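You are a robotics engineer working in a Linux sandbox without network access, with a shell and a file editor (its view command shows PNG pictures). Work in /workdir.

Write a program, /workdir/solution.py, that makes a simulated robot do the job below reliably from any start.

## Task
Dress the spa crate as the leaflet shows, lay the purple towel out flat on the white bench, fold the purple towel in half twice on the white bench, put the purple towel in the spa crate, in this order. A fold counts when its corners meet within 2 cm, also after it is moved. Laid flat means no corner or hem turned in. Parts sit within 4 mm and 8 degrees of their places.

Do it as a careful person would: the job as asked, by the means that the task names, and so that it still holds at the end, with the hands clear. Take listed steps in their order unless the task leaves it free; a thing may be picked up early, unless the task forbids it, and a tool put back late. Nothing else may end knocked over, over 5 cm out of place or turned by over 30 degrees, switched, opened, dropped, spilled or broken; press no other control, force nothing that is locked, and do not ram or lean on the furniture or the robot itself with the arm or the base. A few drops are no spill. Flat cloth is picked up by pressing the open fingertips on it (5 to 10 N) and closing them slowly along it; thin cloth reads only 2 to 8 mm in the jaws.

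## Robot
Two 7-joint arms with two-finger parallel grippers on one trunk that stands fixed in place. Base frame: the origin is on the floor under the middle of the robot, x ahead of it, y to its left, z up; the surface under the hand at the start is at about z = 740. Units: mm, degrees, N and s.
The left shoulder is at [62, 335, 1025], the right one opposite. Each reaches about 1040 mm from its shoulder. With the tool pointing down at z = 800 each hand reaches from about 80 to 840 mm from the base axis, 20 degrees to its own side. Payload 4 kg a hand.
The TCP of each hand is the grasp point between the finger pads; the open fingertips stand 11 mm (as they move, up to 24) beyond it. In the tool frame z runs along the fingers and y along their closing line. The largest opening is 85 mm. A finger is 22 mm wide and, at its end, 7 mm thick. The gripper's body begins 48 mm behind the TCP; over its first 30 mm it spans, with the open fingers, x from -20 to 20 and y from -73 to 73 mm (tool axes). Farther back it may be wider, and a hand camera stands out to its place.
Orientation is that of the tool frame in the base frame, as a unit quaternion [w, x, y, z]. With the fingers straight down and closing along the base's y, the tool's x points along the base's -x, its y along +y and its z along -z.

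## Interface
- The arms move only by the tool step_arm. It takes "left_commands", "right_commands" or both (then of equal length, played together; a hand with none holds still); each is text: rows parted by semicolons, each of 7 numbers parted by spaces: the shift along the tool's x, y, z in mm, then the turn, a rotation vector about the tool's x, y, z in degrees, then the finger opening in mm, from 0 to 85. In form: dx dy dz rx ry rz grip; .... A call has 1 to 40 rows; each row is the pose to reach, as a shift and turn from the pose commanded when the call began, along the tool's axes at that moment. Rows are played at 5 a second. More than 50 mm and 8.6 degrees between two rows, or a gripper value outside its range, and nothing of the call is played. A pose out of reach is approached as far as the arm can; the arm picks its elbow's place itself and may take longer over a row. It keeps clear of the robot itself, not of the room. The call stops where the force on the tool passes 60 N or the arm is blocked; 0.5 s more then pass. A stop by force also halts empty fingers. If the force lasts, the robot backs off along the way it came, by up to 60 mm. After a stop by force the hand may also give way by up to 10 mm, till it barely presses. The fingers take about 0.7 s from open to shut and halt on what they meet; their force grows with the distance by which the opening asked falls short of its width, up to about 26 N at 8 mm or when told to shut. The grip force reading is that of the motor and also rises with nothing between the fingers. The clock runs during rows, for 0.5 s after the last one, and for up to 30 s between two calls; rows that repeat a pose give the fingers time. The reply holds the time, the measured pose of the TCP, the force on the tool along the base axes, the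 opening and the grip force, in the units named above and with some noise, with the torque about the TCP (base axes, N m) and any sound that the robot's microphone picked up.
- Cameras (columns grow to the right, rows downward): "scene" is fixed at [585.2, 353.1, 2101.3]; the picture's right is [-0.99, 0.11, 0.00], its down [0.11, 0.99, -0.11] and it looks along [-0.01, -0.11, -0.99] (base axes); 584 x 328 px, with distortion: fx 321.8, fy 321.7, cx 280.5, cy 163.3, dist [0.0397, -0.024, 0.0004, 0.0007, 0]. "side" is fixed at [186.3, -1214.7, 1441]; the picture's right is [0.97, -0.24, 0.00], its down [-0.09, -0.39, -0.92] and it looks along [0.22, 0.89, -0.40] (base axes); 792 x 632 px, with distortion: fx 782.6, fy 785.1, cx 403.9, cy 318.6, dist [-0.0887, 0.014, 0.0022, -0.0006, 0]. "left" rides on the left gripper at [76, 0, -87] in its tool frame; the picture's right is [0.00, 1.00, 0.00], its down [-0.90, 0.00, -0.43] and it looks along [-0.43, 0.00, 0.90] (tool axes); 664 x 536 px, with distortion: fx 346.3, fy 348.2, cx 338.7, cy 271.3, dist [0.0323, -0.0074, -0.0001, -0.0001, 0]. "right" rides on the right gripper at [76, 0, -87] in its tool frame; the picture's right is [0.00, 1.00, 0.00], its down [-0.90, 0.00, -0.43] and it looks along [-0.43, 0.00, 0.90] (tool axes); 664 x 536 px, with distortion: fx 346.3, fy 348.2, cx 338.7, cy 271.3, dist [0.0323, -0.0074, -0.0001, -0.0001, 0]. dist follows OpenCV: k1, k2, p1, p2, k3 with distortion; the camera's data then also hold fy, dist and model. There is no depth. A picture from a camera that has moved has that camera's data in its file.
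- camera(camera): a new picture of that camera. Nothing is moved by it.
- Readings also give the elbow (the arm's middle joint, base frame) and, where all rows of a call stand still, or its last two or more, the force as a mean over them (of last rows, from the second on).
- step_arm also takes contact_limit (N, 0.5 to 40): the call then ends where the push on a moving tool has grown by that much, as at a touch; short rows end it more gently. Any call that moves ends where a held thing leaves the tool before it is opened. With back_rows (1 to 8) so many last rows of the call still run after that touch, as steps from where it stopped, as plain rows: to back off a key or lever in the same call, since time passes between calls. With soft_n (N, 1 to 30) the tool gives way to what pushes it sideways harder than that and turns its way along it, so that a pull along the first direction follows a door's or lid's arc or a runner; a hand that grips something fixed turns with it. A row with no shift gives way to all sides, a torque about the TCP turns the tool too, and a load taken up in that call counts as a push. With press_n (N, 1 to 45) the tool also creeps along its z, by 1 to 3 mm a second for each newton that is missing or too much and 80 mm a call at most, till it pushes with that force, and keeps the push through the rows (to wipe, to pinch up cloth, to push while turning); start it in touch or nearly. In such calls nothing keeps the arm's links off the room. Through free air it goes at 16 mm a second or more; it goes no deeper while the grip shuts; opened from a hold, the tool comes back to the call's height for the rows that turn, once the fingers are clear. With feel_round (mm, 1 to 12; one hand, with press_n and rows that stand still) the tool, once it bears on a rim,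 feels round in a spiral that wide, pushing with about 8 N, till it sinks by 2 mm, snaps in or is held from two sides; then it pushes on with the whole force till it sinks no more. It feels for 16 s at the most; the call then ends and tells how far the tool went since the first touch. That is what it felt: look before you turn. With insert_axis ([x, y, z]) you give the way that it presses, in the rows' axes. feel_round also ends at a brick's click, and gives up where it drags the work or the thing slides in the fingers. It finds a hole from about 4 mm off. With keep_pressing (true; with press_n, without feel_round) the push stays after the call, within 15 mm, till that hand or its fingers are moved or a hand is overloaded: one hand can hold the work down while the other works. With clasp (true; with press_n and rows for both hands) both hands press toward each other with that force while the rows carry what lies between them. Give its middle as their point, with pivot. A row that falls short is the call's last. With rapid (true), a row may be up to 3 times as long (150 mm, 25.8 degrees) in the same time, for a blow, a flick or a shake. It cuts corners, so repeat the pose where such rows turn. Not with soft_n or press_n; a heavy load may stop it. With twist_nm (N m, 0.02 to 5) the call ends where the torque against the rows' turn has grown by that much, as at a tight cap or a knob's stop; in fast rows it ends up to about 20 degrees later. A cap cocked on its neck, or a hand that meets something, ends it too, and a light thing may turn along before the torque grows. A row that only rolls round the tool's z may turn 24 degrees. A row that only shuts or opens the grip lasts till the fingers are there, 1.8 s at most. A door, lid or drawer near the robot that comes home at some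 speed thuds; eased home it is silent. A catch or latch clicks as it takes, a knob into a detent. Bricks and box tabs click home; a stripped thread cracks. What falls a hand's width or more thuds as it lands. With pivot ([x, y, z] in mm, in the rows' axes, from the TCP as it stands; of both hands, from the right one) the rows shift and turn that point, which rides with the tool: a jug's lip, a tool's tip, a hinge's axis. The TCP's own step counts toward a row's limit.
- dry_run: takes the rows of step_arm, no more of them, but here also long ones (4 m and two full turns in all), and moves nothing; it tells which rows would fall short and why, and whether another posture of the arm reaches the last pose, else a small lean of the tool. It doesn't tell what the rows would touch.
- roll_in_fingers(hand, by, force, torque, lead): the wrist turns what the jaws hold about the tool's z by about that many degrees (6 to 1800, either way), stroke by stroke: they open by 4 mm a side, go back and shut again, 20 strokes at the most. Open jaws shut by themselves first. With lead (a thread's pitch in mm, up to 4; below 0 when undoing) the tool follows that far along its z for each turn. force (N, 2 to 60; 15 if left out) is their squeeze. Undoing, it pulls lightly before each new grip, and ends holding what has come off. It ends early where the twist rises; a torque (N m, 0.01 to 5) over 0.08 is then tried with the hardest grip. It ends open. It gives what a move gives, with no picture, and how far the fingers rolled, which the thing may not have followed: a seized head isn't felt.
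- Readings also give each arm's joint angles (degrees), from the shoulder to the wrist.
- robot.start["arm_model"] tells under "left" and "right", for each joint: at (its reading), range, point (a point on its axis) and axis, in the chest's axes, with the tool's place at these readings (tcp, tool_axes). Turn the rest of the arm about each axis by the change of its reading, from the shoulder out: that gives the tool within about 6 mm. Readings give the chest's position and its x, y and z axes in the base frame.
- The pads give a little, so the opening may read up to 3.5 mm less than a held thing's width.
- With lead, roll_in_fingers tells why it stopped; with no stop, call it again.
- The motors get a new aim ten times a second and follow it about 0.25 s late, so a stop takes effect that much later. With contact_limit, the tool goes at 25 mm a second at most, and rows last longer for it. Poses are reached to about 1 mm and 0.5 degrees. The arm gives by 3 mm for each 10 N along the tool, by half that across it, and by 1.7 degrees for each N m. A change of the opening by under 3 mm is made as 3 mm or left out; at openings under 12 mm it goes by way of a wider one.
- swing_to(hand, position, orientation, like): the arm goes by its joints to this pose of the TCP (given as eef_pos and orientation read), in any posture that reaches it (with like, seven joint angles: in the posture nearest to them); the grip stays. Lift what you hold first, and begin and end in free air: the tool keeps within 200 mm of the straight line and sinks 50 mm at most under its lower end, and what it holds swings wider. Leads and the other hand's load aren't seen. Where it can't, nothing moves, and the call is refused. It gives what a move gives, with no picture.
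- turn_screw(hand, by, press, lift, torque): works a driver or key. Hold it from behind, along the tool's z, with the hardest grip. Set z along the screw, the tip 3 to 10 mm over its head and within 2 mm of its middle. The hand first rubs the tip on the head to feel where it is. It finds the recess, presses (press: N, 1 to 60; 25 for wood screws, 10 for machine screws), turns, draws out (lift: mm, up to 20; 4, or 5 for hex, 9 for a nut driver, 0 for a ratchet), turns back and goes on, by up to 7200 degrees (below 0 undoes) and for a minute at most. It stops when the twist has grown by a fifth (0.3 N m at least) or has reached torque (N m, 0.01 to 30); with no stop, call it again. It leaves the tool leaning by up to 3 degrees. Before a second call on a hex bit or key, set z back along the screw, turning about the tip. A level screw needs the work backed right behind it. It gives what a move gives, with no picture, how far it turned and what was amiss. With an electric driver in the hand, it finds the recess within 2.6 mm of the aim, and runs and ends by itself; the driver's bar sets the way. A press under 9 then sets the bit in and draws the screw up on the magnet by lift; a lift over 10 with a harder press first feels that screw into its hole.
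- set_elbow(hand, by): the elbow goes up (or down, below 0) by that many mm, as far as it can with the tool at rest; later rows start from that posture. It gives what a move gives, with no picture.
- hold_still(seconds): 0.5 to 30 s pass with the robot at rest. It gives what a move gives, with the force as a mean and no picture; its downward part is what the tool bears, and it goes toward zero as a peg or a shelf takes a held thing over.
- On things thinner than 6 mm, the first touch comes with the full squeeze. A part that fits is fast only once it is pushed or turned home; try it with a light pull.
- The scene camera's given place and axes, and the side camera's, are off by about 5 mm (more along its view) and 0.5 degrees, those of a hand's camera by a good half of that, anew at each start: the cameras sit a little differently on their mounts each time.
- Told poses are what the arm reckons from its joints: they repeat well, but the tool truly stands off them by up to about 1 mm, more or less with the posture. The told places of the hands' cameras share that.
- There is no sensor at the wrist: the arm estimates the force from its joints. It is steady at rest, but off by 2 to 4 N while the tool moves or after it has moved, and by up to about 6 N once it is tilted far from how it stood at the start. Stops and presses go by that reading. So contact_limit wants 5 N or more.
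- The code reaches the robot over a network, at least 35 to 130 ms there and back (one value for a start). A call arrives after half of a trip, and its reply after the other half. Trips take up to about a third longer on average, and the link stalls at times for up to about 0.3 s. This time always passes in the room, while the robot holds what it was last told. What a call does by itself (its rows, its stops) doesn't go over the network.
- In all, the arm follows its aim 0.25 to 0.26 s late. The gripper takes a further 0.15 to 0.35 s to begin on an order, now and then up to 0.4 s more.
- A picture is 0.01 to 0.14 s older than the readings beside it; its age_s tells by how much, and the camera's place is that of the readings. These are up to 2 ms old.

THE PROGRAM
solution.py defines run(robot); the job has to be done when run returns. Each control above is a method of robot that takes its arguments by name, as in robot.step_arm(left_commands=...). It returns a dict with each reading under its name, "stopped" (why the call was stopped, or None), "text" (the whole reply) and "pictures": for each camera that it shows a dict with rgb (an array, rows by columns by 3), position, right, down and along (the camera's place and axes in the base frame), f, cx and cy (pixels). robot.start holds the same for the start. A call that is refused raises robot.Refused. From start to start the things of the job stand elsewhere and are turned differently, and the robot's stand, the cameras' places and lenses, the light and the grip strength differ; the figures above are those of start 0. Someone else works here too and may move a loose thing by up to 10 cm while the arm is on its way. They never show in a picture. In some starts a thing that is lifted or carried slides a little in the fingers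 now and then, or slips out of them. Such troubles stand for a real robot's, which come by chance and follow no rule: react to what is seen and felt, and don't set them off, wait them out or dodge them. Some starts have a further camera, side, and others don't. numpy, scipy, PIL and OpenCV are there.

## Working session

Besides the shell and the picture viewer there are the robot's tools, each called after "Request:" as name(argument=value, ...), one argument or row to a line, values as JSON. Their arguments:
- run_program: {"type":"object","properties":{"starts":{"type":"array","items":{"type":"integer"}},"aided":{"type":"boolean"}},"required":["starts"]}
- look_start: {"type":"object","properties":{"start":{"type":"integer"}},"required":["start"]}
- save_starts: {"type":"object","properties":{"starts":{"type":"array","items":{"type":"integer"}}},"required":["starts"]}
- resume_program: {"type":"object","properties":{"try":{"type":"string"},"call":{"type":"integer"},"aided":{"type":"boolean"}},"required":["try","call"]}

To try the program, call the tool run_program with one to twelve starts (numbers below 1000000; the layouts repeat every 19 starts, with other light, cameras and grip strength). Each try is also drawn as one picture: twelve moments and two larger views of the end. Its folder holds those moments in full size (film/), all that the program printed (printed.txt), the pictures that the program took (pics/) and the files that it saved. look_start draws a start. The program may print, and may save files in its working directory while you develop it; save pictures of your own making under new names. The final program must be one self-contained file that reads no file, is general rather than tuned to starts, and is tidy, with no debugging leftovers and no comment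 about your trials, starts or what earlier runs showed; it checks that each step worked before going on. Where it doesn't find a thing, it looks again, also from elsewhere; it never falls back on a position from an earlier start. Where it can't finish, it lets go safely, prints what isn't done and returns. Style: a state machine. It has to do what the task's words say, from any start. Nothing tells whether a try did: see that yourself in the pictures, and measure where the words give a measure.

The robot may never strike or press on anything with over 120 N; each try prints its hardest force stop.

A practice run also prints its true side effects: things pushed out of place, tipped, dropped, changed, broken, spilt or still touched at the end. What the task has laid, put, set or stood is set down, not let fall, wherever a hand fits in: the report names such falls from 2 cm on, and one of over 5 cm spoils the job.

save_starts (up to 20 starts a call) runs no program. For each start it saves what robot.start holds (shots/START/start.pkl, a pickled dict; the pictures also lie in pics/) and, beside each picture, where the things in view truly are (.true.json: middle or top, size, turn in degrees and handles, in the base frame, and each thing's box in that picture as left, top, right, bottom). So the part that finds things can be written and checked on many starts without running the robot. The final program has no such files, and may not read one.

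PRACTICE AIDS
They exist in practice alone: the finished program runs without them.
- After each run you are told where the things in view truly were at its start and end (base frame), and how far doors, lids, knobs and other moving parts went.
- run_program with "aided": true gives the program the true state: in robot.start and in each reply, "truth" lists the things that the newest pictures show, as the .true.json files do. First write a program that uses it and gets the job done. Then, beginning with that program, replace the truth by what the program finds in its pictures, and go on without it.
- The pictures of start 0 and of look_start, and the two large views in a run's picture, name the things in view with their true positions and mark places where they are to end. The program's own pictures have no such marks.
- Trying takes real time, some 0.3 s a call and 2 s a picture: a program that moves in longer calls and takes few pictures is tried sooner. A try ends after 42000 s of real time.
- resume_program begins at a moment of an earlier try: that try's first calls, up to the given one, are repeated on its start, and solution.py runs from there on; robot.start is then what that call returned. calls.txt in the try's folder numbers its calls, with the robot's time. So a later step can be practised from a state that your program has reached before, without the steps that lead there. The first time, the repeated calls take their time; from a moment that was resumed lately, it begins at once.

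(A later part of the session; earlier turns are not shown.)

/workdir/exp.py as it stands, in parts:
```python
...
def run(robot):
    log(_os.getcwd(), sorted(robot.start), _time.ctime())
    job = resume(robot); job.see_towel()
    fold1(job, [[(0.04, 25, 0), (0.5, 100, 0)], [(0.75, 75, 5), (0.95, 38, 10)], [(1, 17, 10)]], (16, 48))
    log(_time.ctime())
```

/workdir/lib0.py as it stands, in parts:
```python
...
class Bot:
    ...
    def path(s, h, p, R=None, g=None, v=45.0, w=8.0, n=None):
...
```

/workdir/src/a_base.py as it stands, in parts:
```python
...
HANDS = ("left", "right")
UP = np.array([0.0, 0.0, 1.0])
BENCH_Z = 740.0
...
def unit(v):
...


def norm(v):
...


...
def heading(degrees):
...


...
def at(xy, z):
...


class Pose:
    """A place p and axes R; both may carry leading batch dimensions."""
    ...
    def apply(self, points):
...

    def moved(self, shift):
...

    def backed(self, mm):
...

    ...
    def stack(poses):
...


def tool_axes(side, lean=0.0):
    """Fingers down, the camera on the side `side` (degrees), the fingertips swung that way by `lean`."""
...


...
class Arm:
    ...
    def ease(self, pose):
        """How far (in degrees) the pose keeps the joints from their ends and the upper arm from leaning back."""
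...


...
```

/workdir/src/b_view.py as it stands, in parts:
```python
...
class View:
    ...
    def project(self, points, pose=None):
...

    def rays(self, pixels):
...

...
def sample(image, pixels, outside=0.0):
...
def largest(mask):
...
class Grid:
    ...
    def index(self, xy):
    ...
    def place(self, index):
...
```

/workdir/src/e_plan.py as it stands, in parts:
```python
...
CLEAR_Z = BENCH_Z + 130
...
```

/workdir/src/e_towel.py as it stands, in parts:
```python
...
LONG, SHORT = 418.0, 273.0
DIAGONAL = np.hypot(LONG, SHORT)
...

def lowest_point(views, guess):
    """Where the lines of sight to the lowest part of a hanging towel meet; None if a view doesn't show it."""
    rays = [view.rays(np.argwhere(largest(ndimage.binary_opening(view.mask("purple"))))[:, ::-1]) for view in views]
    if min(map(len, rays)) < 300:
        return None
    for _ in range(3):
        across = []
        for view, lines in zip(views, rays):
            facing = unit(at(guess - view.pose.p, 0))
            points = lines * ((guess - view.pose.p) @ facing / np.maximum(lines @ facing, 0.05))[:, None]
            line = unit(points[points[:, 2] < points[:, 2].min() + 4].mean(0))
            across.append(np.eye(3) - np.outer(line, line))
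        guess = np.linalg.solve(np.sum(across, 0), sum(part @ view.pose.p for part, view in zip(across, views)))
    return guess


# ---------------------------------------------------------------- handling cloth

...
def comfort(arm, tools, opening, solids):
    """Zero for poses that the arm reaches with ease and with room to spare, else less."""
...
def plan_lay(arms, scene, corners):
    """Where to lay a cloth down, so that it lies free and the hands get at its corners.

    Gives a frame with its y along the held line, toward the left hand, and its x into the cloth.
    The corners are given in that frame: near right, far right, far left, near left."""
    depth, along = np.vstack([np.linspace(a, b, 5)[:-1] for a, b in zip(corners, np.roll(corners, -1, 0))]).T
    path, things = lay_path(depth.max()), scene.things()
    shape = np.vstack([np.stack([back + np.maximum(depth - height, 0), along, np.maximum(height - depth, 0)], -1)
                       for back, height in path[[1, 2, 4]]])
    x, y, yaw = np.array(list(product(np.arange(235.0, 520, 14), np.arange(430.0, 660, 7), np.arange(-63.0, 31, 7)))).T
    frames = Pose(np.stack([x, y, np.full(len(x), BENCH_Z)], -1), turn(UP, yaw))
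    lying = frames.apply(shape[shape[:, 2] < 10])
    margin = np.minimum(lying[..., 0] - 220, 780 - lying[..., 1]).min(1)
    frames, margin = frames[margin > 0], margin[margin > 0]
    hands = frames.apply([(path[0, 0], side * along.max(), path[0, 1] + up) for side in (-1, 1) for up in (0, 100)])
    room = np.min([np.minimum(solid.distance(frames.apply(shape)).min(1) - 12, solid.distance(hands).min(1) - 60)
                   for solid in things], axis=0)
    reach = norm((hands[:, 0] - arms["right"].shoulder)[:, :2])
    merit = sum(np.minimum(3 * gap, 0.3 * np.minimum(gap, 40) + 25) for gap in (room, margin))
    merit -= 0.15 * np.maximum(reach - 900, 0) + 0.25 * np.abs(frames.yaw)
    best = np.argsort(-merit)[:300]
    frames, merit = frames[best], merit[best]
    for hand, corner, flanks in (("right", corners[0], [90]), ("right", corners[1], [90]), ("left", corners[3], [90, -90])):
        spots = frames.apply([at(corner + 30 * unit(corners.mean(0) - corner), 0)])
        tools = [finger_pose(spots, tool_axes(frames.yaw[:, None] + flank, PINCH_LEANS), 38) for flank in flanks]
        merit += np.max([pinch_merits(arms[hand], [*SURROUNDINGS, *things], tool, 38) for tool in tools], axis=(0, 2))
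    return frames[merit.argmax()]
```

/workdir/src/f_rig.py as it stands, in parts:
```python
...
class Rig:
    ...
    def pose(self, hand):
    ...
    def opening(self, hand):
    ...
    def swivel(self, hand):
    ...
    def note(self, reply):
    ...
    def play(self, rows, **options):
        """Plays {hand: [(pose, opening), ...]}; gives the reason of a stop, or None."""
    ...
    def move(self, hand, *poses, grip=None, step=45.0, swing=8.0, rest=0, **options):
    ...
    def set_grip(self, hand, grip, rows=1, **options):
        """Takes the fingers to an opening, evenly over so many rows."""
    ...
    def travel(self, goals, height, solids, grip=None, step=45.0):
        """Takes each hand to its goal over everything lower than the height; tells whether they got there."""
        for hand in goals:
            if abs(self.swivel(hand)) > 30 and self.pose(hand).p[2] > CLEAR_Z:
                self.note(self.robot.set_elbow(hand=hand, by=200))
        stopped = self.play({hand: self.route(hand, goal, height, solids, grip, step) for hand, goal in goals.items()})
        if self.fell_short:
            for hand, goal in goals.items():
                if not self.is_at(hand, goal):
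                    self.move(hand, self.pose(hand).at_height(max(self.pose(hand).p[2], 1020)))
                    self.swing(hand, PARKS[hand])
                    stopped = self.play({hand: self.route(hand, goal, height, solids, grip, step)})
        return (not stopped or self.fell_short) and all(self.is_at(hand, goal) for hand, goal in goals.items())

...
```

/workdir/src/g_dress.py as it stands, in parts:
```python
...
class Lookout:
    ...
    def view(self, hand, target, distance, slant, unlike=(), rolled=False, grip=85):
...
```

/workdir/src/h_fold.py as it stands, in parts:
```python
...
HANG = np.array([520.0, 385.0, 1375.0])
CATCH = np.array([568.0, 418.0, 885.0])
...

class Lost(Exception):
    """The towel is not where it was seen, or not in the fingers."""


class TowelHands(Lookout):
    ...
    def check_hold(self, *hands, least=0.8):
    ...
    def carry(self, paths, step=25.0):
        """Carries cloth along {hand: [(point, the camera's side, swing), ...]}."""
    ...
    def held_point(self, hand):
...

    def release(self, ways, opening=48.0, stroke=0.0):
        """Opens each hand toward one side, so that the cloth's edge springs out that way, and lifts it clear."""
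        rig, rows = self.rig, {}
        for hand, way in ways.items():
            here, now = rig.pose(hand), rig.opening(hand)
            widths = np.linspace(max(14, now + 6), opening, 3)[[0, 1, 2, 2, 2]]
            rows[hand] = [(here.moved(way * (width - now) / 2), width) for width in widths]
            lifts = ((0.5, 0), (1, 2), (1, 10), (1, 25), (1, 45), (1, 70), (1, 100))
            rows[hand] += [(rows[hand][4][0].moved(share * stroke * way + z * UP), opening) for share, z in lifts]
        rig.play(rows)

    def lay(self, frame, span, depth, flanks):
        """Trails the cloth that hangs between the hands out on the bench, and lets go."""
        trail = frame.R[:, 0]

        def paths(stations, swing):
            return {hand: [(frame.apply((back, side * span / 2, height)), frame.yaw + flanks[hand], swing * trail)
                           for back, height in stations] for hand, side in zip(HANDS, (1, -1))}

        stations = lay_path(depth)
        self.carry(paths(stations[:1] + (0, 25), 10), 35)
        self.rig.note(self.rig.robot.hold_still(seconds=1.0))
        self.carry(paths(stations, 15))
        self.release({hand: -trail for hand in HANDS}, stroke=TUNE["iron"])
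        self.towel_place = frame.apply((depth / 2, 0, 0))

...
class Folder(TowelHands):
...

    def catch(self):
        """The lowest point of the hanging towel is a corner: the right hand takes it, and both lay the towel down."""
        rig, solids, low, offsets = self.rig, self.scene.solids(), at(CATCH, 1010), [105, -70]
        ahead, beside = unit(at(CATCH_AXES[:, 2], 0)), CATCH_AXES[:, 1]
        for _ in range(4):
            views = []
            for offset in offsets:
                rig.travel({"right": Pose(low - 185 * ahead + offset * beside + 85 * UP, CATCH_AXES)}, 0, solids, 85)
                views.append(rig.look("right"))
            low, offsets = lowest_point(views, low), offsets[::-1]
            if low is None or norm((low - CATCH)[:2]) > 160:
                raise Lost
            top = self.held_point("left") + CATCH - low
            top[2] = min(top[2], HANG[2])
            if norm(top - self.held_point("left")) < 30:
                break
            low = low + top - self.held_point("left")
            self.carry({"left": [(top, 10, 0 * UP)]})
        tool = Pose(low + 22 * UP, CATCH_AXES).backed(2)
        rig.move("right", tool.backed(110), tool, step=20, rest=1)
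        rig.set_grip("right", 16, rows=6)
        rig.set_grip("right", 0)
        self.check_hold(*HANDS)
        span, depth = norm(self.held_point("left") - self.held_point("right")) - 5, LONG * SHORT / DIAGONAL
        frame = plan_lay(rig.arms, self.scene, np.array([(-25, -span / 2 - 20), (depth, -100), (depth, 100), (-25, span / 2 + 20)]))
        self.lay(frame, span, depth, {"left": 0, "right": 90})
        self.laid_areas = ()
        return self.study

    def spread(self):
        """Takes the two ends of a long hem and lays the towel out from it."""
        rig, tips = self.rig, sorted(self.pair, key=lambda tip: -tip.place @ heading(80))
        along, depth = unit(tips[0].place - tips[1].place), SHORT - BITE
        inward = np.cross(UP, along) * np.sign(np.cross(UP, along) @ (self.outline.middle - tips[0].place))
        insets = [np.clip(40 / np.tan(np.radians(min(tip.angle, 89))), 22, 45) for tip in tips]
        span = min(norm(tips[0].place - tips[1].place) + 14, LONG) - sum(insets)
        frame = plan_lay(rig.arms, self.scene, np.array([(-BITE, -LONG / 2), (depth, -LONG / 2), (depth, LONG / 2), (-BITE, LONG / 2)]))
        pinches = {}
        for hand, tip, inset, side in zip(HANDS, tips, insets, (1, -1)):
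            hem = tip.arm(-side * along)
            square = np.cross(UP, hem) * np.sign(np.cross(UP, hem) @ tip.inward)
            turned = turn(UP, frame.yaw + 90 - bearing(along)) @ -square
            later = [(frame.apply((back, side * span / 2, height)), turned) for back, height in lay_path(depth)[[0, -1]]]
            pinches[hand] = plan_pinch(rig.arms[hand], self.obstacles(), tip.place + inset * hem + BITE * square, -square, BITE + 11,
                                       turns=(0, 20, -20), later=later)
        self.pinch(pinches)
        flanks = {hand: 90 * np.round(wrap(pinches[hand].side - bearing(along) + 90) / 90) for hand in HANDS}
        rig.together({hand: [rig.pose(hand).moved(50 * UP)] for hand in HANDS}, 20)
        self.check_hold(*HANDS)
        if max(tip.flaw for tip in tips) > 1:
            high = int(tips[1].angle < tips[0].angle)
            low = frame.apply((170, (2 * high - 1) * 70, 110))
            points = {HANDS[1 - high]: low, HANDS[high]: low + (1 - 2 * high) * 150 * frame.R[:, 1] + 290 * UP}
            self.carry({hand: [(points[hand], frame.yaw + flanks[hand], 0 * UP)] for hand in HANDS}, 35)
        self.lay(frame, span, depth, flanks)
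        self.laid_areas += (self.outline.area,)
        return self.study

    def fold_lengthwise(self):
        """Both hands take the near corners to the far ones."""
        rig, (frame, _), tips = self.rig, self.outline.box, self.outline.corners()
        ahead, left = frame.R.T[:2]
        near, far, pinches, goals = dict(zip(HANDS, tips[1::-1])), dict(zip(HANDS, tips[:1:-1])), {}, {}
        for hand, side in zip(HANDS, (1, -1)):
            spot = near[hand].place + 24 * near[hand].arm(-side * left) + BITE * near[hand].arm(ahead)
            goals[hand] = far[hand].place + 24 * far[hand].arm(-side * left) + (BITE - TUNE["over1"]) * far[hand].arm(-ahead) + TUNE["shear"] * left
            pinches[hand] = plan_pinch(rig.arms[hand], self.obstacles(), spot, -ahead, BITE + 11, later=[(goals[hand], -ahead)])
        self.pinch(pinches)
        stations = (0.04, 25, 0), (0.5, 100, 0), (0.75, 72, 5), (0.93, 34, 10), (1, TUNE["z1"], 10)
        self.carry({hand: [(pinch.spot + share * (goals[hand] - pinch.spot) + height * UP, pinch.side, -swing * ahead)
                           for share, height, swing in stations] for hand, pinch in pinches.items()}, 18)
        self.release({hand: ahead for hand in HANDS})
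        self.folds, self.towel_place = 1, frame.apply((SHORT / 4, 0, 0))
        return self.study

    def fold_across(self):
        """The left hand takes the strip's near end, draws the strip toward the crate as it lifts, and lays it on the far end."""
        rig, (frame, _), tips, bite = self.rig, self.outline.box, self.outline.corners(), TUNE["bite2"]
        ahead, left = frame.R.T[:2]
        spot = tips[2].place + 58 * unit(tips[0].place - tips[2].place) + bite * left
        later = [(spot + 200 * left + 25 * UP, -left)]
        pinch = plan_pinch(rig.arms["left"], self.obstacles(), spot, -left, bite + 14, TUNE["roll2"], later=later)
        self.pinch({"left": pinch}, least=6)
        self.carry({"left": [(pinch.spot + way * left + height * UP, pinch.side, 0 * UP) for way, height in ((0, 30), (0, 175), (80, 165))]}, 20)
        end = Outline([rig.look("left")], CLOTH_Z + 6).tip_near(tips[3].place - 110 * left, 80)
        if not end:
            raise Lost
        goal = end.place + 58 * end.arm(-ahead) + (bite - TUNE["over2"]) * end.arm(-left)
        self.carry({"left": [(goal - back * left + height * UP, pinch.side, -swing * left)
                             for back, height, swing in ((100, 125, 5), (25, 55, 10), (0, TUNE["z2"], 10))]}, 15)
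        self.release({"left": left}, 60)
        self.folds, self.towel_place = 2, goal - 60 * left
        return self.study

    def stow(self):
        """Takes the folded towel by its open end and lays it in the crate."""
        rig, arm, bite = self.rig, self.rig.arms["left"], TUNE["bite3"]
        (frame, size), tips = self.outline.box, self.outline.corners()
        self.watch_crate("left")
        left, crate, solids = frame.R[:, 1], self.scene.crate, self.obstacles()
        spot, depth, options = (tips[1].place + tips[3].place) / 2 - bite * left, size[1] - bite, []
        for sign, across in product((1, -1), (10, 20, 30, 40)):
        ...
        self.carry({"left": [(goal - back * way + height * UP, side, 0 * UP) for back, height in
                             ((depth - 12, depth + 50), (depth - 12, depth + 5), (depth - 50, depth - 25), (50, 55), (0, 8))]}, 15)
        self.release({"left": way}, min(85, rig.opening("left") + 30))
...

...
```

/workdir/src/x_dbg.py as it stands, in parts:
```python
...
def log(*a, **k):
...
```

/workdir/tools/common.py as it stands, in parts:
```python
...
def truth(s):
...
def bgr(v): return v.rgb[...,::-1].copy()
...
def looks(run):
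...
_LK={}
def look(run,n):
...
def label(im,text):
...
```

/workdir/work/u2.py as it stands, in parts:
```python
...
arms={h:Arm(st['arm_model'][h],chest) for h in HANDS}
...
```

View /workdir/work/a.png

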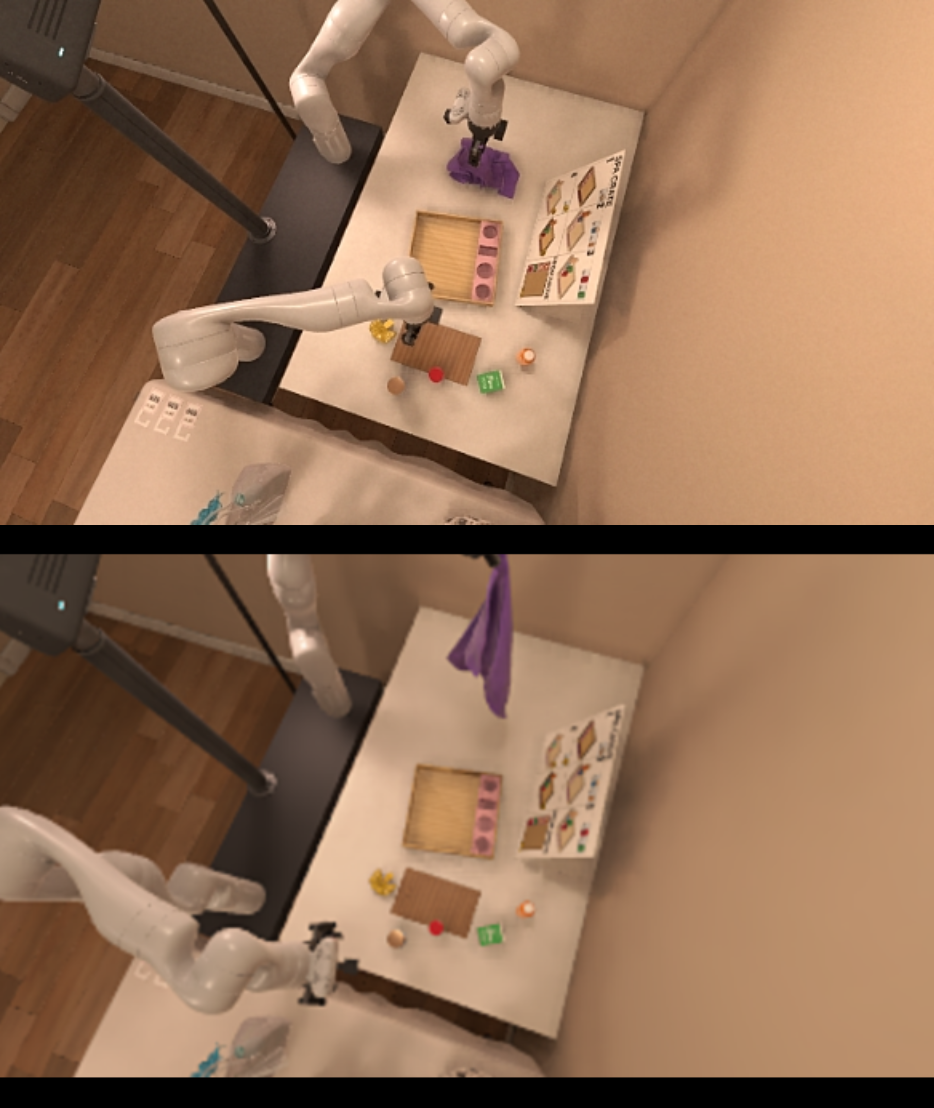

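```bash
cd /workdir; python3 - <<'E'
import re
s=open('src/e_towel.py').read()
a=s.index('def lowest_point'); b=s.index('# ---------------------------------------------------------------- handling cloth')
new='''def hanging_tips(view, under):
    """The lines of sight to the points that hang down from a towel held over a place."""
    mask = largest(ndimage.binary_opening(view.mask("purple")))
    if mask.sum() < 300:
        return []
    rim = max(cv2.findContours(mask.astype(np.uint8), cv2.RETR_EXTERNAL, cv2.CHAIN_APPROX_NONE)[0], key=len)[:, 0]
    lines, facing = view.rays(rim), unit(at(under - view.pose.p, 0))
    slope = ndimage.gaussian_filter1d(lines[:, 2] / np.maximum(lines @ facing, 0.05), 2, mode="wrap")
    tips = (slope == ndimage.minimum_filter1d(slope, 41, mode="wrap")) & (sample(ndimage.binary_dilation(view.hidden, iterations=2), rim) < 0.5)
    return lines[tips]


def lowest_point(views, under):
    """The lowest point of a hanging towel on which two views agree, or None."""
    eyes, points = [view.pose.p for view in views], []
    for lines in product(*[hanging_tips(view, under) for view in views]):
        across = [np.eye(3) - np.outer(line, line) for line in lines]
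        point = np.linalg.lstsq(sum(across), sum(part @ eye for part, eye in zip(across, eyes)), rcond=None)[0]
        miss = 2 * norm(across[0] @ (point - eyes[0]))
        if miss < 15 and norm((point - under)[:2]) < 140 and under[2] - DIAGONAL - 25 < point[2] < under[2] - SHORT + 30:
            points.append((point[2] + 2 * miss, point))
    return min(points, key=lambda option: option[0], default=(0, None))[1]


'''
open('src/e_towel.py','w').write(s[:a]+new+s[b:])
E
cat > work/c2.py <<'E'
exec(open('/workdir/tools/common.py').read())
import re
ims=[]
for d in sorted(glob.glob('runs/01[45]_start*')):
    run=os.path.basename(d); 
    if not os.path.exists(d+'/log.txt'): continue
    for l in open(d+'/log.txt'):
        m=re.match(r'\s+lowest #(\d+)',l)
        if not m: continue
        n=int(m.group(1)); _LK.setdefault(run,looks(run)); ns=[k for k in _LK[run] if k<=n][-2:]
        vs=[look(run,k) for k in ns]; K=[np.array(v.truth['purple towel']['own_corners']) for v in vs]
        top=K[1][K[1][:,2].argmax()]; under=np.array([top[0],top[1],top[2]-10]); k=[c[c[:,2].argmin()] for c in K]
        r=lowest_point(vs,under)
        print(run,ns,'top',top.round(),'low',k[1].round(),'swing',(k[1]-k[0]).round(),'err',None if r is None else (r-k[1]).round(),'old',l.split('err')[1].strip(),[len(hanging_tips(v,under)) for v in vs])
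E
python3 work/c2.py | sed -E 's/\. / /g; s/ +/ /g'
```

```text
015_start0 [37, 39] top [ 502 381 1379.] low [525 429 928.] swing [-1 -3 0.] err [ 5 27 -17.] old [1 9 1.] [3, 3]
015_start0 [42, 44] top [ 544 362 1341.] low [564 409 890.] swing [-10 2 -1.] err [ 5 -11 11.] old [ 5 -10 12.] [1, 1]
015_start0 [65, 67] top [ 522 385 1382.] low [524 363 898.] swing [-1 -3 0.] err None old [-24 -17 32.] [1, 1]
015_start0 [70, 72] top [ 590 457 1343.] low [586 432 859.] swing [-14 -12 0.] err [-0 4 3.] old [-2 1 7.] [1, 2]
015_start0 [130, 132] top [ 521 386 1394.] low [478 450 921.] swing [ 5 2 -1.] err None old [ 88 -135 92.] [0, 4]
015_start0 [136, 138] top [ 526 490 1270.] low [455 520 794.] swing [-1 -6 0.] err [ 6 -3 9.] old [ 6 -2 10.] [2, 2]
015_start0 [141, 143] top [ 629 389 1357.] low [590 456 885.] swing [ 5 1 -1.] err [-1 -6 6.] old [ 183 427 -246.] [2, 1]
015_start0 [171, 173] top [ 548 389 1360.] low [552 367 938.] swing [0 2 0.] err [-115 61 -31.] old [-152 285 -306.] [1, 2]
015_start1 [37, 39] top [ 515 382 1370.] low [515 420 917.] swing [3 0 0.] err None old [-10 52 -88.] [1, 2]
015_start1 [42, 44] top [ 579 328 1370.] low [580 363 919.] swing [-3 -3 0.] err [ 1 -0 5.] old [-0 -2 8.] [1, 1]
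015_start1 [47, 49] top [ 567 385 1336.] low [573 411 881.] swing [ 17 -39 -4.] err [ 43 -67 78.] old [-12 -8 25.] [2, 2]
015_start10 [38, 40] top [ 515 385 1382.] low [561 364 906.] swing [-1 -4 0.] err [ 40 22 117.] old [ -7 -16 40.] [1, 2]
015_start10 [43, 45] top [ 529 455 1327.] low [575 417 852.] swing [ 6 -24 2.] err None old [-10 22 -7.] [2, 1]
015_start10 [48, 50] top [ 532 434 1373.] low [572 418 897.] swing [-14 19 -3.] err [ 1 12 -14.] old [ 0 12 -12.] [1, 2]
015_start10 [104, 106] top [ 512 383 1378.] low [474 381 940.] swing [-2 4 0.] err [ 1 7 -11.] old [ 4 7 -8.] [2, 2]
015_start10 [109, 111] top [ 602 413 1338.] low [564 415 902.] swing [ 4 0 -1.] err [-1 3 -4.] old [ 1 7 -5.] [2, 1]
015_start10 [172, 174] top [ 517 383 1387.] low [595 358 906.] swing [0 2 0.] err [-0 1 -3.] old [-1 -1 -0.] [1, 2]
015_start10 [177, 179] top [ 491 444 1373.] low [557 424 890.] swing [-22 12 -4.] err [ 12 -31 20.] old [ 11 -28 20.] [1, 1]
015_start10 [182, 184] top [ 492 466 1352.] low [569 437 871.] swing [3 1 1.] err [-2 -5 3.] old [-3 -3 3.] [1, 1]
015_start2 [38, 40] top [ 529 359 1337.] low [ 445 408 1024.] swing [-1 -1 0.] err [-5 9 -1.] old [-3 5 3.] [1, 1]
015_start2 [43, 45] top [ 648 363 1200.] low [558 413 893.] swing [ 0 3 -1.] err [-1 -1 5.] old [-0 -6 10.] [1, 1]
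015_start3 [39, 41] top [ 521 383 1381.] low [531 424 900.] swing [ 2 -2 0.] err [41 1 -3.] old [ 14 22 -56.] [2, 2]
015_start3 [44, 46] top [ 545 354 1381.] low [554 396 899.] swing [-16 8 0.] err [ 10 -20 10.] old [ 11 -17 11.] [1, 1]
015_start3 [49, 51] top [ 547 394 1363.] low [559 433 878.] swing [ 4 28 0.] err None old [ -3 -15 7.] [1, 2]
015_start3 [72, 74] top [ 497 381 1395.] low [564 391 931.] swing [11 0 1.] err [ 33 -29 55.] old [-4 -9 16.] [1, 2]
015_start3 [77, 79] top [ 506 418 1340.] low [563 427 873.] swing [ -1 -12 0.] err [-0 9 -0.] old [-1 9 2.] [1, 2]
015_start5 [38, 40] top [ 519 384 1387.] low [592 354 908.] swing [-12 -16 0.] err [ 5 26 -19.] old [ 4 26 -18.] [3, 2]
015_start5 [43, 45] top [ 491 422 1388.] low [561 402 907.] swing [12 -2 1.] err [ -8 20 -10.] old [-9 21 -9.] [1, 1]
```

```bash
cd /workdir; cat > work/c3.py <<'E'
exec(open('/workdir/tools/common.py').read())
ims=[]
for run,ns in (('015_start0',(37,39)),('015_start0',(65,67)),('015_start1',(37,39)),('015_start10',(38,40)),('015_start3',(39,41)),('015_start0',(130,132))):
    for n in ns:
        v=look(run,n); K=np.array(v.truth['purple towel']['own_corners']); im=bgr(v); top=K[K[:,2].argmax()]
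        for c in K: cv2.circle(im,tuple(v.project(c[None])[0].round().astype(int).tolist()),7,(0,255,0),2)
        for l in hanging_tips(v,top): cv2.circle(im,tuple(v.project((v.pose.p+300*l)[None])[0].round().astype(int).tolist()),4,(0,0,255),-1)
        ims.append(cv2.resize(label(im,'%s %d'%(run,n)),None,fx=.5,fy=.5))
cv2.imwrite('work/a.png',np.vstack([np.hstack(ims[i:i+4]) for i in (0,4,8)]))
E
python3 work/c3.py
```

```text
(no output)
```

View /workdir/work/a.png

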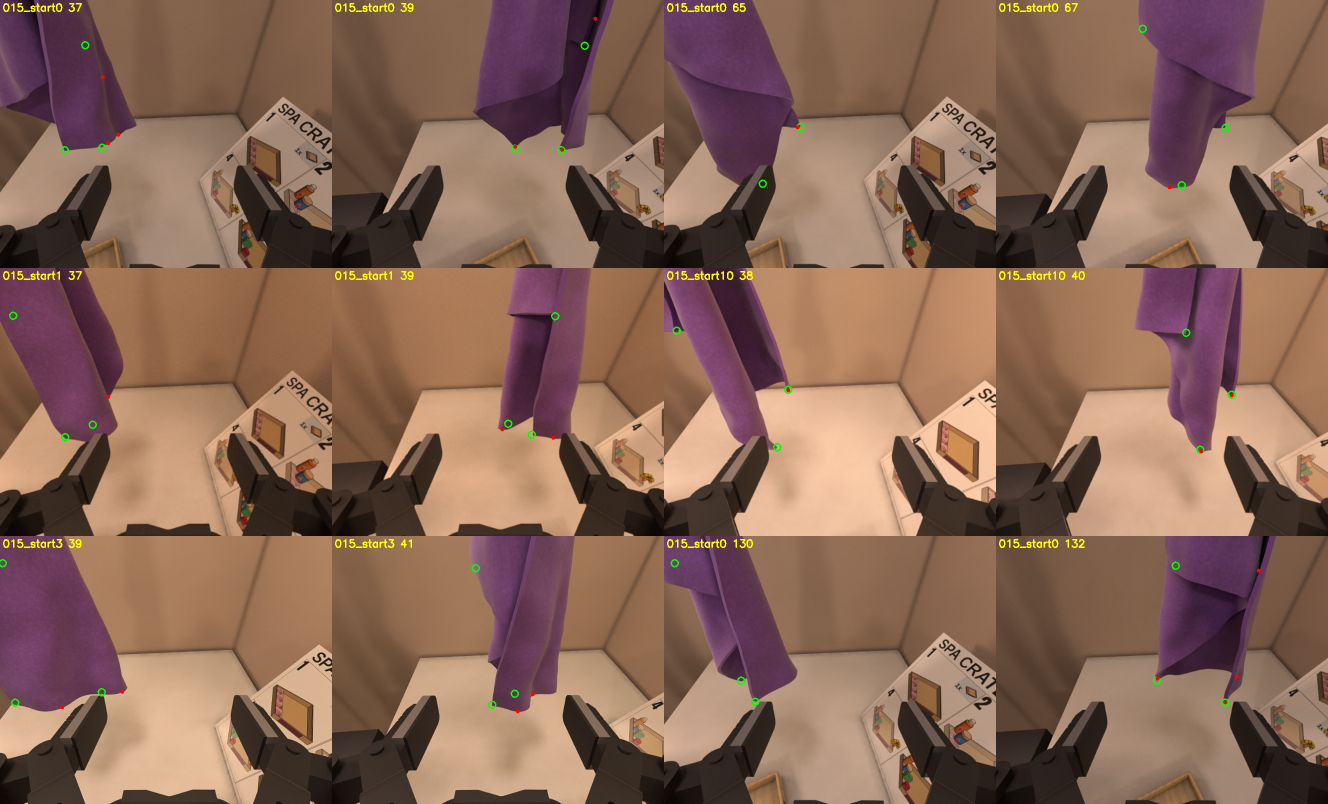

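```bash
cd /workdir; cat > work/c1.py <<'E'
exec(open('/workdir/work/u2.py').read().split("if __name__")[0])
R=arms['right']
for lean in (62,74,84):
 print('lean',lean)
 for low in ((450,400,920),(530,390,900),(590,355,900),(560,430,890),(530,390,1020)):
    low=np.array(low,float)
    print(low,' '.join('%d:%d'%(sd,R.ease(Pose(low-195*heading(sd)+50*UP,tool_axes(sd,lean)))) for sd in (45,55,65,75,85,95,105,115,125)), '| catch', ' '.join('%d:%d/%d'%(sd,*[R.ease(Pose(low+28*UP,tool_axes(sd,lean)).backed(b)) for b in (-8,110)]) for sd in (66,86,100)))
E
python3 work/c1.py
```

```text
lean 62
[450. 400. 920.] 45:11 55:-6 65:-13 75:5 85:21 95:33 105:42 115:27 125:-13 | catch 66:0/-3 86:18/23 100:34/40
[530. 390. 900.] 45:2 55:-16 65:-4 75:13 85:28 95:40 105:35 115:-5 125:-45 | catch 66:2/8 86:23/28 100:15/36
[590. 355. 900.] 45:-5 55:-14 65:4 75:21 85:35 95:45 105:14 115:-26 125:-66 | catch 66:6/11 86:29/34 100:3/20
[560. 430. 890.] 45:6 55:-16 65:0 75:19 85:32 95:44 105:13 115:-26 125:-67 | catch 66:0/5 86:16/28 100:-8/14
[ 530.  390. 1020.] 45:11 55:-5 65:6 75:20 85:34 95:49 105:23 115:-15 125:-55 | catch 66:1/2 86:27/32 100:6/22
lean 74
[450. 400. 920.] 45:-4 55:-14 65:-17 75:-8 85:3 95:17 105:30 115:30 125:-12 | catch 66:-12/-14 86:18/11 100:35/29
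[530. 390. 900.] 45:-9 55:-18 65:-13 75:-2 85:11 95:25 105:38 115:-4 125:-46 | catch 66:-2/-7 86:29/20 100:22/38
[590. 355. 900.] 45:-13 55:-17 65:-8 75:4 85:18 95:32 105:16 115:-26 125:-68 | catch 66:6/0 86:34/27 100:9/28
[560. 430. 890.] 45:-7 55:-18 65:-11 75:1 85:16 95:32 105:17 115:-25 125:-68 | catch 66:4/-4 86:25/27 100:-1/23
[ 530.  390. 1020.] 45:5 55:-15 65:-1 75:16 85:30 95:41 105:32 115:-9 125:-51 | catch 66:9/5 86:28/36 100:18/39
lean 84
[450. 400. 920.] 45:-11 55:-18 65:-19 75:-15 85:-5 95:7 105:22 115:26 125:-13 | catch 66:-15/-17 86:7/0 100:24/17
[530. 390. 900.] 45:-15 55:-19 65:-17 75:-9 85:2 95:17 105:32 115:-4 125:-48 | catch 66:-8/-13 86:17/8 100:23/27
[590. 355. 900.] 45:-17 55:-19 65:-13 75:-3 85:9 95:25 105:16 115:-27 125:-70 | catch 66:-2/-8 86:24/15 100:9/29
[560. 430. 890.] 45:-12 55:-19 65:-15 75:-5 85:7 95:23 105:16 115:-26 125:-70 | catch 66:-5/-11 86:27/14 100:-1/24
[ 530.  390. 1020.] 45:-4 55:-17 65:-9 75:3 85:17 95:30 105:32 115:-6 125:-49 | catch 66:-2/-6 86:29/21 100:23/39
```

```bash
cd /workdir; python3 - <<'E'
s=open('src/h_fold.py').read()
def rep(a,b,new):
    global s
    i=s.index(a); j=s.index(b,i); s=s[:i]+new+s[j:]
rep('CATCH = ','class Lost','''CATCH = np.array([550.0, 400.0, 910.0])
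CATCH_AXES = tool_axes(88, 72)
TUNE = dict(over1=3, shear=0, roll2=6, bite2=46, over2=3, z2=29, roll3=16, bite3=50, z3=17, iron=12, press=-1, z1=17, zlay=5, plain=False)


''')
rep('    def release(','    def lay(','''    def release(self, ways, opening=48.0):
        """Opens the hands where they are, so that the cloth's edge springs out, and lifts them clear along their ways."""
        rig, rows = self.rig, {}
        for hand, way in ways.items():
            here = rig.pose(hand)
            rows[hand] = [(here, min(max(16, rig.opening(hand) + 8), opening))] * 3 + [(here, opening)] * 3
            rows[hand] += [(here.moved(z * UP + min(z, 20) * way), opening) for z in (5, 10, 20, 35, 55, 80, 110)]
        rig.play(rows)

    def stroke_out(self, way, opening=48.0):
        """Opens both hands toward one side and strokes the hem out that way."""
        rig, rows = self.rig, {}
        for hand in HANDS:
            here, now = rig.pose(hand), rig.opening(hand)
            widths = np.linspace(max(14, now + 6), opening, 3)[[0, 1, 2, 2, 2]]
            rows[hand] = [(here.moved(way * (width - now) / 2), width) for width in widths]
            lifts = ((6, 0), (12, 2), (12, 10), (12, 25), (12, 45), (12, 70), (12, 100))
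            rows[hand] += [(rows[hand][4][0].moved(out * way + z * UP), opening) for out, z in lifts]
        rig.play(rows)

''')
s=s.replace('''        self.carry(paths(stations, 15))
        self.release({hand: -trail for hand in HANDS}, stroke=TUNE["iron"])
''','''        if TUNE["plain"]:
            stations[-1, 1] = 13
        self.carry(paths(stations, 15))
        if TUNE["plain"]:
            self.release({hand: -trail for hand in HANDS})
        else:
            self.stroke_out(-trail)
''')
rep('    def catch(self)','    def spread','''    def catch(self):
        """The lowest point of the hanging towel is a corner: the right hand takes it."""
        rig, solids, low, offsets = self.rig, self.scene.solids(), CATCH + 20 * UP, [105, -70]
        ahead, beside = unit(at(CATCH_AXES[:, 2], 0)), CATCH_AXES[:, 1]
        for _ in range(6):
            views, held = [], self.held_point("left")
            for offset in offsets:
                rig.travel({"right": Pose(low - 185 * ahead + offset * beside + 85 * UP, CATCH_AXES)}, 0, solids, 85)
                views.append(rig.look("right"))
            self.check_hold("left")
            seen, offsets = lowest_point(views, held), offsets[::-1]
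            if seen is None:
                low = at(held, 930 + 90 * (low[2] < 980))
                continue
            low, tool = seen, Pose(seen + 28 * UP, CATCH_AXES).backed(-6)
            path = [tool.backed(110).moved(-20 * UP), tool.backed(20).moved(-15 * UP), tool]
            top = at(held + CATCH - low, min(held[2] + CATCH[2] - low[2], HANG[2]))
            if comfort(rig.arms["right"], Pose.stack(path), 85, solids).min() < -10 and norm(top - held) > 25:
                self.carry({"left": [(top, 10, 0 * UP)]}, 10)
                low = low + top - held
            else:
                rig.move("right", *path, step=20, rest=1)
                rig.set_grip("right", 16, rows=6)
                rig.set_grip("right", 0)
                if rig.opening("right") > 1.5:
                    return self.lay_out
                rig.set_grip("right", 85)
                rig.move("right", path[0], step=20)
            rig.note(rig.robot.hold_still(seconds=4.0))
        raise Lost

    def lay_out(self):
        """Lays the towel down between the two points that the hands have taken."""
        rig = self.rig
        span, depth = norm(self.held_point("left") - self.held_point("right")) - 5, LONG * SHORT / DIAGONAL
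        frame = plan_lay(rig.arms, self.scene, np.array([(-25, -span / 2 - 20), (depth, -100), (depth, 100), (-25, span / 2 + 20)]))
        self.lay(frame, span, depth, {"left": 0, "right": 90})
        self.laid_areas = ()
        return self.study

''')
s=s.replace('(0.75, 72, 5), (0.93, 34, 10)','(0.75, 75, 5), (0.95, 38, 10)')
s=s.replace('((100, 125, 5), (25, 55, 10), (0, TUNE["z2"], 10))','((100, 125, 5), (20, 60, 10), (0, TUNE["z2"], 10))')
s=s.replace('(50, 55), (0, 8))','(50, 60), (0, TUNE["z3"]))')
open('src/h_fold.py','w').write(s)

s=open('src/f_rig.py').read()
s=s.replace("if abs(self.swivel(hand)) > 30 and self.pose(hand).p[2] > CLEAR_Z:","if abs(self.swivel(hand)) > 20 and self.pose(hand).p[2] > BENCH_Z + 90:")
open('src/f_rig.py','w').write(s)

s=open('src/e_towel.py').read()
s=s.replace('''    merit -= 0.15 * np.maximum(reach - 900, 0) + 0.25 * np.abs(frames.yaw)
''','''    close = norm((frames.apply([(-30, along.max() - 25, 0)])[:, 0] - arms["left"].shoulder)[:, :2])
    merit -= 0.15 * np.maximum(reach - 900, 0) + 0.25 * np.abs(frames.yaw) + 0.3 * np.maximum(390 - close, 0)
''')
open('src/e_towel.py','w').write(s)
E
python3 work/u2.py | sed -E 's/\. / /g; s/ +/ /g'
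```

```text
0 [875 261.] -84 [249 528.] 0 [473 563.] -14 [-13, -16, -5, 0, -13, -1, -12, -2] [-5, -10, -7, -16] 2.5
1 [890 250.] -90 [291 458.] -7 [319 528.] -7 [-1, 0, -3, 0, -4, -1, -7, -1] [-12, -3, -2, -20] 2.0
2 [852 277.] -89 [319 500.] -7 [277 535.] 0 [-2, -4, -4, 0, -3, -1, -9, -1] [-13, -3, -2, -15] 2.4
3 [895 205.] -90 [305 430.] -7 [305 479.] 0 [-1, 0, -3, 0, -3, 0, -8, 0] [-5, -2, 0, -9] 2.2
4 [870 225.] -96 [291 437.] -7 [305 479.] 0 [-1, 0, -3, 0, -3, 0, -8, 0] [-5, -2, 0, -13] 2.1
5 [842 230.] -88 [305 458.] 0 [333 507.] 0 [-2, 0, -5, -1, -4, 0, -11, -1] [-5, -2, -2, -14] 2.1
6 [895 220.] -90 [291 451.] -7 [319 472.] 0 [-1, 0, -3, 0, -3, 0, -9, 0] [-3, -1, 0, -9] 2.0
7 [872 327.] -95 [305 486.] 0 [333 514.] 0 [-3, -3, -6, 0, -5, 0, -11, -1] [-6, -3, -2, -12] 2.2
8 [855 105.] -93 [291 458.] -7 [333 514.] 0 [-1, 0, -3, -1, -5, 0, -11, -1] [-6, -3, -2, -19] 2.0
9 [890 165.] -90 [319 451.] 0 [333 514.] 0 [-2, 0, -6, 0, -5, 0, -11, -1] [-6, -3, -2, -16] 2.1
10 [915 230.] -93 [305 430.] -7 [277 479.] -7 [-1, 0, -3, 0, -2, -1, -5, 0] [-8, -1, 0, -5] 2.4
11 [876 78.] -97 [305 486.] 0 [403 535.] -7 [-3, -3, -6, 0, -7, 0, -12, -2] [-4, -5, -4, -14] 2.5
12 [860 225.] -87 [305 507.] -7 [291 549.] 0 [-2, -6, -4, 0, -4, -1, -10, -1] [-11, -4, -3, -11] 2.3
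13 [870 280.] -96 [305 507.] -7 [347 542.] -7 [-2, -6, -4, 0, -5, -1, -8, -1] [-9, -3, -3, -10] 2.5
14 [875 130.] -96 [319 493.] 0 [305 542.] 0 [-4, -4, -7, 0, -4, -1, -11, -1] [-8, -4, -3, -22] 2.6
15 [865 205.] -81 [277 528.] 0 [403 535.] -7 [-13, -15, -6, 0, -7, 0, -12, -2] [-4, -5, -4, -19] 2.8
16 [852 267.] -93 [263 528.] 0 [389 549.] -7 [-13, -15, -5, 0, -7, -1, -11, -3] [-4, -5, -4, -13] 2.5
17 [890 160.] -87 [291 458.] -7 [319 472.] 0 [-1, 0, -3, 0, -3, 0, -9, 0] [-3, -1, 0, -9] 2.0
18 [895 200.] -93 [305 507.] -7 [249 535.] 0 [-2, -6, -4, 0, -2, -2, -7, -1] [-20, -3, -10, -17] 2.2
```

```bash
cd /workdir; cat src/d_parts.py
```

```text
# ---------------------------------------------------------------- the parts
# Each has its frame in its middle, with z toward its top.

WAYS = heading(np.arange(0.0, 360, 10))


class Part:
    """A part's size, its hull, its coloured skin (points, normals), its white band and where the fingers take it."""

    def __init__(self, name, colour, size, hull, skin, band, holds):
        self.name, self.colour, self.half = name, colour, np.array(size) / 2
        self.hull, self.skin, self.band, self.holds = np.array(hull, float), np.array(skin, float), band, holds
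        self.round = size[0] == size[1]

    def rests(self):
        """The ways it can rest: its axes and the height of its middle."""
        lying = turn(UP, np.arange(0.0, 360, 30)) @ turn((1, 0, 0), 80 if self is BOW else 90)
        if self is BOW:
            return [(axes, 13.0) for axes in lying]
        if self.round:
            return [(np.eye(3), self.half[2])] + [(axes, self.half[1]) for axes in lying[:6]]
        return ([(axes, self.half[2]) for axes in turn(UP, np.arange(0.0, 180, 30))]
                + [(axes, self.half[1]) for axes in lying[:6]]
                + [(axes @ turn(UP, 90), self.half[0]) for axes in lying[:6]])

    def plain(self, eye):
        """The points of the skin that face the eye squarely enough to show their colour."""
        points, normals = self.skin
        return points[(unit(eye - points) * normals).sum(-1) >= 0.55 * norm(normals)]

    def flipped(self, pose):
        """The pose that shows the same patch of colour upside down."""
        heights = self.skin[0][:, 2]
        return pose @ Pose((heights.max() + heights.min()) * UP, turn((0, 1, 0), 180))

    def seat(self):
        """Its place in the crate's frame."""
        if self is BOW:
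            return Pose((100.0, WALL / 2 - CRATE_HALF[1], 59.0))
        return Pose((POCKET_X, POCKETS[self.name][0], POCKET_FLOOR + self.half[2]))


def rims(*circles):
    """Points and normals of circles given by radius, height and the normal's angle over the level."""
    return (np.vstack([radius * WAYS + z * UP for radius, z, _ in circles]),
            np.vstack([np.cos(np.radians(a)) * WAYS + np.sin(np.radians(a)) * UP for _, _, a in circles]))


SOAP_HULL = box_corners((-25, -13, -34), (25, 13, 34))
BOW_HULL = [(7, 7, -36), (-7, 7, -36), (6, -5, -35), (-8, -4, -35), (36, 8, -21), (-34, 11, -17),
            (38, -3, -13), (-37, -1, -19), (39, 6, 1), (-39, 7, -5), (38, -2, 12), (-39, -6, -2),
            (36, 1, 17), (-35, 7, 16), (31, -10, 23), (-33, -7, 22), (18, 15, 26), (-23, 4, 30),
            (21, -6, 29), (-19, -12, 28), (-1, 16, 31), (-3, -5, 32), (-1, 6, 36), (-23, -18, 20)]
JAR = Part("jar", "blue", (46, 46, 68), rims((23, -34, 0), (23, 33.5, 0))[0],
           rims((23, -34, -90), (23, -34, 0), (23, 18.5, 0)), 11.5, (24, 14, 4))
BOTTLE = Part("bottle", "orange", (40, 40, 110), rims((20, -54.5, 0), (20, 30, 0))[0],
              rims((20, -54.5, -90), (20, -54.5, 0), (20, 30, 0), (20, 30, 55), (13, 36, 55)), 22, (22, 14, 0))
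CANDLE = Part("candle", "red", (40, 40, 50), rims((20, -24.5, 0), (20, 24.5, 0))[0],
              rims((20, -24.5, -90), (20, -24.5, 0), (20, 24.5, 0), (20, 24.5, 90)), 11.5, (30, 26, 20, 12, 4))
SOAP = Part("soap", "green", (50, 26, 68), SOAP_HULL,
            (np.tile(SOAP_HULL, (3, 1)), np.vstack([np.sign(SOAP_HULL) * axis for axis in np.eye(3)])), 30.5, (24, 14, 4))
BOW = Part("bow", "yellow", (79, 35, 70), BOW_HULL, (BOW_HULL, np.zeros((len(BOW_HULL), 3))), None, (0,))
PARTS = (JAR, BOTTLE, CANDLE, SOAP, BOW)


class Patch:
    """A part's patch of colour in one view: how far it reaches each way, and which ways it may be cut short."""

    def __init__(self, view, part, mask, barred):
        self.view, self.mask = view, mask
        pixels = np.argwhere(mask)[:, ::-1].astype(float)
        reach = pixels @ WAYS[:, :2].T
        self.reach = reach.max(0) + 0.3
        others = np.any([view.mask(other.colour) for other in PARTS if other is not part], axis=0)
        rim = ndimage.binary_dilation(ndimage.binary_opening(others, iterations=2) | barred, iterations=3)[mask]
        self.cut = (reach > self.reach - 1.0)[rim].any(0)
        self.place = view.on_plane(pixels.mean(0), BENCH_Z + 25)
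        self.area = len(pixels) * view.pixel_size(self.place) ** 2

    @staticmethod
    def find(view, part, barred):
        """The largest patch of the part's colour outside the barred pixels, or None."""
        mask = ndimage.binary_opening(view.mask(part.colour) & ~barred, np.ones((2, 2)))
        if not mask.any():
            return None
        place = view.on_plane(np.median(np.argwhere(mask), 0)[::-1], BENCH_Z + 25)
        labels, _ = ndimage.label(ndimage.binary_dilation(mask, iterations=int(2 + 4 / view.pixel_size(place))))
        patch = Patch(view, part, mask & (labels == np.bincount(labels[mask]).argmax()), barred)
        return patch if patch.area > 120 else None

    @staticmethod
    def near(view, part, pose):
        return Patch.find(view, part, view.hidden | ~view.cover(pose.apply(box_corners(-part.half - 14, part.half + 14))))

    def lies_on(self, part, pose):
        """Whether the patch keeps within the part's skin at that pose."""
        margin = max(2, 2.5 / self.view.pixel_size(pose.p))
        return self.view.cover(pose.apply(part.skin[0]), margin)[self.mask].mean() > 0.95

    def misfit(self, whole, plain):
        """How far the patch reaches beyond the whole skin, or falls short of what should show plainly, each way."""
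        size = self.view.pixel_size(whole.reshape(-1, 3).mean(0))
        spare, short = ((self.view.project(points) @ WAYS[:, :2].T).max(-2, initial=-1e4) - self.reach
                        for points in (whole, plain))
        misfit = np.minimum(spare, 0) + (0.7 * np.maximum(short, 0) + 0.1 * np.clip(spare, 0, 4 / size)) * ~self.cut
        return misfit * size / np.hypot(0.5, 0.7 * size)


def fit_patches(part, patches, pose, sigmas, axes=np.eye(3), squeeze=1.0):
    """Fits the part's skin to its patches, from a pose that is right within the sigmas: pose and cost."""
    scale, near = np.array([squeeze, 1, 1]), pose
    for _ in range(2):
        plain = [part.plain(near.inv().apply(patch.view.pose.p)) * scale for patch in patches]

        def residuals(x):
            trial = pose.nudged(x, axes)
            return np.hstack([patch.misfit(trial.apply(part.skin[0] * scale), trial.apply(points))
                              for patch, points in zip(patches, plain)]) / 1.5

        change, cost = fit(residuals, sigmas, (30, 15, 8, 4, 2, 1, 1))
        near = pose.nudged(change, axes)
    return near, cost / len(patches)


def outline(view, hull, pose):
    """Points along the outline of a hull, some pixels apart, and the outline's normals in the picture."""
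    pixels = view.project(pose.apply(hull))
    order = cv2.convexHull(pixels.astype(np.float32), returnPoints=False)[:, 0]
    order = np.append(order, order[0])
    length = np.append(0, np.cumsum(norm(np.diff(pixels[order], axis=0))))
    marks = (np.arange(48) + 0.5) / 48 * length[-1]
    points = np.stack([np.interp(marks, length, hull[order, k]) for k in range(3)], -1)
    along = unit(np.diff(pixels[order], axis=0))[np.searchsorted(length, marks) - 1]
    return points, along[:, ::-1] * [1, -1]


def fit_outline(part, views, pose, sigmas, axes=np.eye(3)):
    """Fits the part's outline to the edges near it: the pose, and the share of the outline that has an edge."""
    near = pose
    for reach in (5, 2.5, 1.2):
        matches, shown = [], 0
        for view in views:
            points, normals = outline(view, part.hull, near)
            pixels, size = view.project(near.apply(points)), view.pixel_size(near.p)
            covered = view.hidden
            if part is BOTTLE:
                covered = covered | view.cover(near.apply(rims((13, 36, 0), (13, 55, 0))[0]), 1)
            found, good = view.steps(pixels, normals, max(2.0, reach / size), covered)
            matches.append((view, points[good], found[good], normals[good], np.hypot(0.7, 0.4 / size)))
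            shown += (sample(covered, pixels, 1) < 0.1).sum()

        def residuals(x):
            return np.hstack([((view.project(pose.nudged(x, axes).apply(points)) - found) * normals).sum(-1) / noise
                              for view, points, found, normals, noise in matches])

        change, _ = fit(residuals, sigmas, (12, 6, 3, 2, 1, 1))
        near = pose.nudged(change, axes)
    return near, (np.abs(residuals(change[None])) < 1.5).sum() / max(shown, 20)


def band_share(part, pose, views):
    """How plainly the white band shows where this pose puts it."""
    share = 0.0
    for view in views:
        eye = pose.inv().apply(view.pose.p)
        if part.round:
            points = part.half[0] * heading(bearing(eye) + np.linspace(-45, 45, 25))
        elif abs(eye[1]) > 0.4 * norm(eye):
            points = lattice(np.linspace(-21, 21, 25), [np.sign(eye[1]) * part.half[1]], 0)
        else:
            continue
        pixels = view.project(pose.apply(points + (part.band + np.arange(-2.0, 2.1))[:, None, None] * UP))
        depth = np.hypot(view.tones["red"], view.tones["blue"])
        pale = np.clip(1 - sample(depth, pixels, 9) / np.median(depth[view.mask(part.colour)]), 0, 1)
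        share += (pale * (sample(view.hidden, pixels, 1) < 0.1)).mean(-1).max() / view.pixel_size(pose.p)
    return share


def notch_share(pose, patches):
    """How much yellow lies in the two notches beside the bow's clip."""
    notches = pose.apply([(x, 4, z) for x in (-21, -15, 15, 21) for z in (-31, -25)])
    return np.mean([sample(patch.mask, patch.view.project(notches)) for patch in patches])


def pose_part(part, patches):
    """The resting pose that explains the patches and the outline best, and whether it explains them well."""
    views, level = [patch.view for patch in patches], (0.2, 0.2)
    place = max(patches, key=lambda patch: patch.area).place
    fits = []
    for axes, height in part.rests():
        pose, cost = fit_patches(part, patches, Pose(at(place, BENCH_Z + 4 + height), axes), (200, 200, 4, *level, 30))
        surface = min((0, BOARD_TOP), key=lambda z: abs(BENCH_Z + z + height - pose.p[2]))
        fits.append((pose.at_height(BENCH_Z + surface + height), cost))
    if part is BOW:
        pose, cost = min(fits, key=lambda found: found[1] + 40 * notch_share(found[0], patches))
        return fit_patches(part, patches, pose, (5, 5, 0.2, *level, 5))[0], cost < 45
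    fits = [(*found, (5, 5, 0.3, *level, 5)) for found in fits[:1] + sorted(fits[1:], key=lambda found: found[1])[:3]]
    if len(patches) > 1:
        pose, cost = fit_patches(part, patches, min(fits, key=lambda found: found[1])[0], (30, 30, 15, 12, 12, 30))
        fits.append((pose, cost + 12, (5, 5, 3, 3, 3, 5)))
    options = []
    for pose, cost, sigmas in fits:
        if abs(pose.R[2, 2]) < 0.7:
            pose = max(pose, part.flipped(pose), key=lambda option: band_share(part, option, views))
        pose, share = fit_outline(part, views, pose, sigmas)
        options.append((cost + 50 * (1 - share), pose))
    cost, pose = min(options, key=lambda option: option[0])
    return pose, cost < 50


def follow_part(part, view, pose, sigmas, axes=np.eye(3), squeeze=1.0):
    """The part's pose from one more view, given how it may have moved; None unless the view bears it out."""
    patch = Patch.near(view, part, pose)
    if part is BOW:
        pose, cost = fit_patches(part, [patch], pose, sigmas, axes, squeeze) if patch else (None, np.inf)
        return pose if cost < 30 else None
    starts = [pose] + ([fit_patches(part, [patch], pose, np.multiply(sigmas, 3), axes)[0]] if patch else [])
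    for start in starts:
        found, share = fit_outline(part, [view], start, sigmas, axes)
        if share > 0.55 and (patch is None or patch.lies_on(part, found)):
            return found
    return None
```

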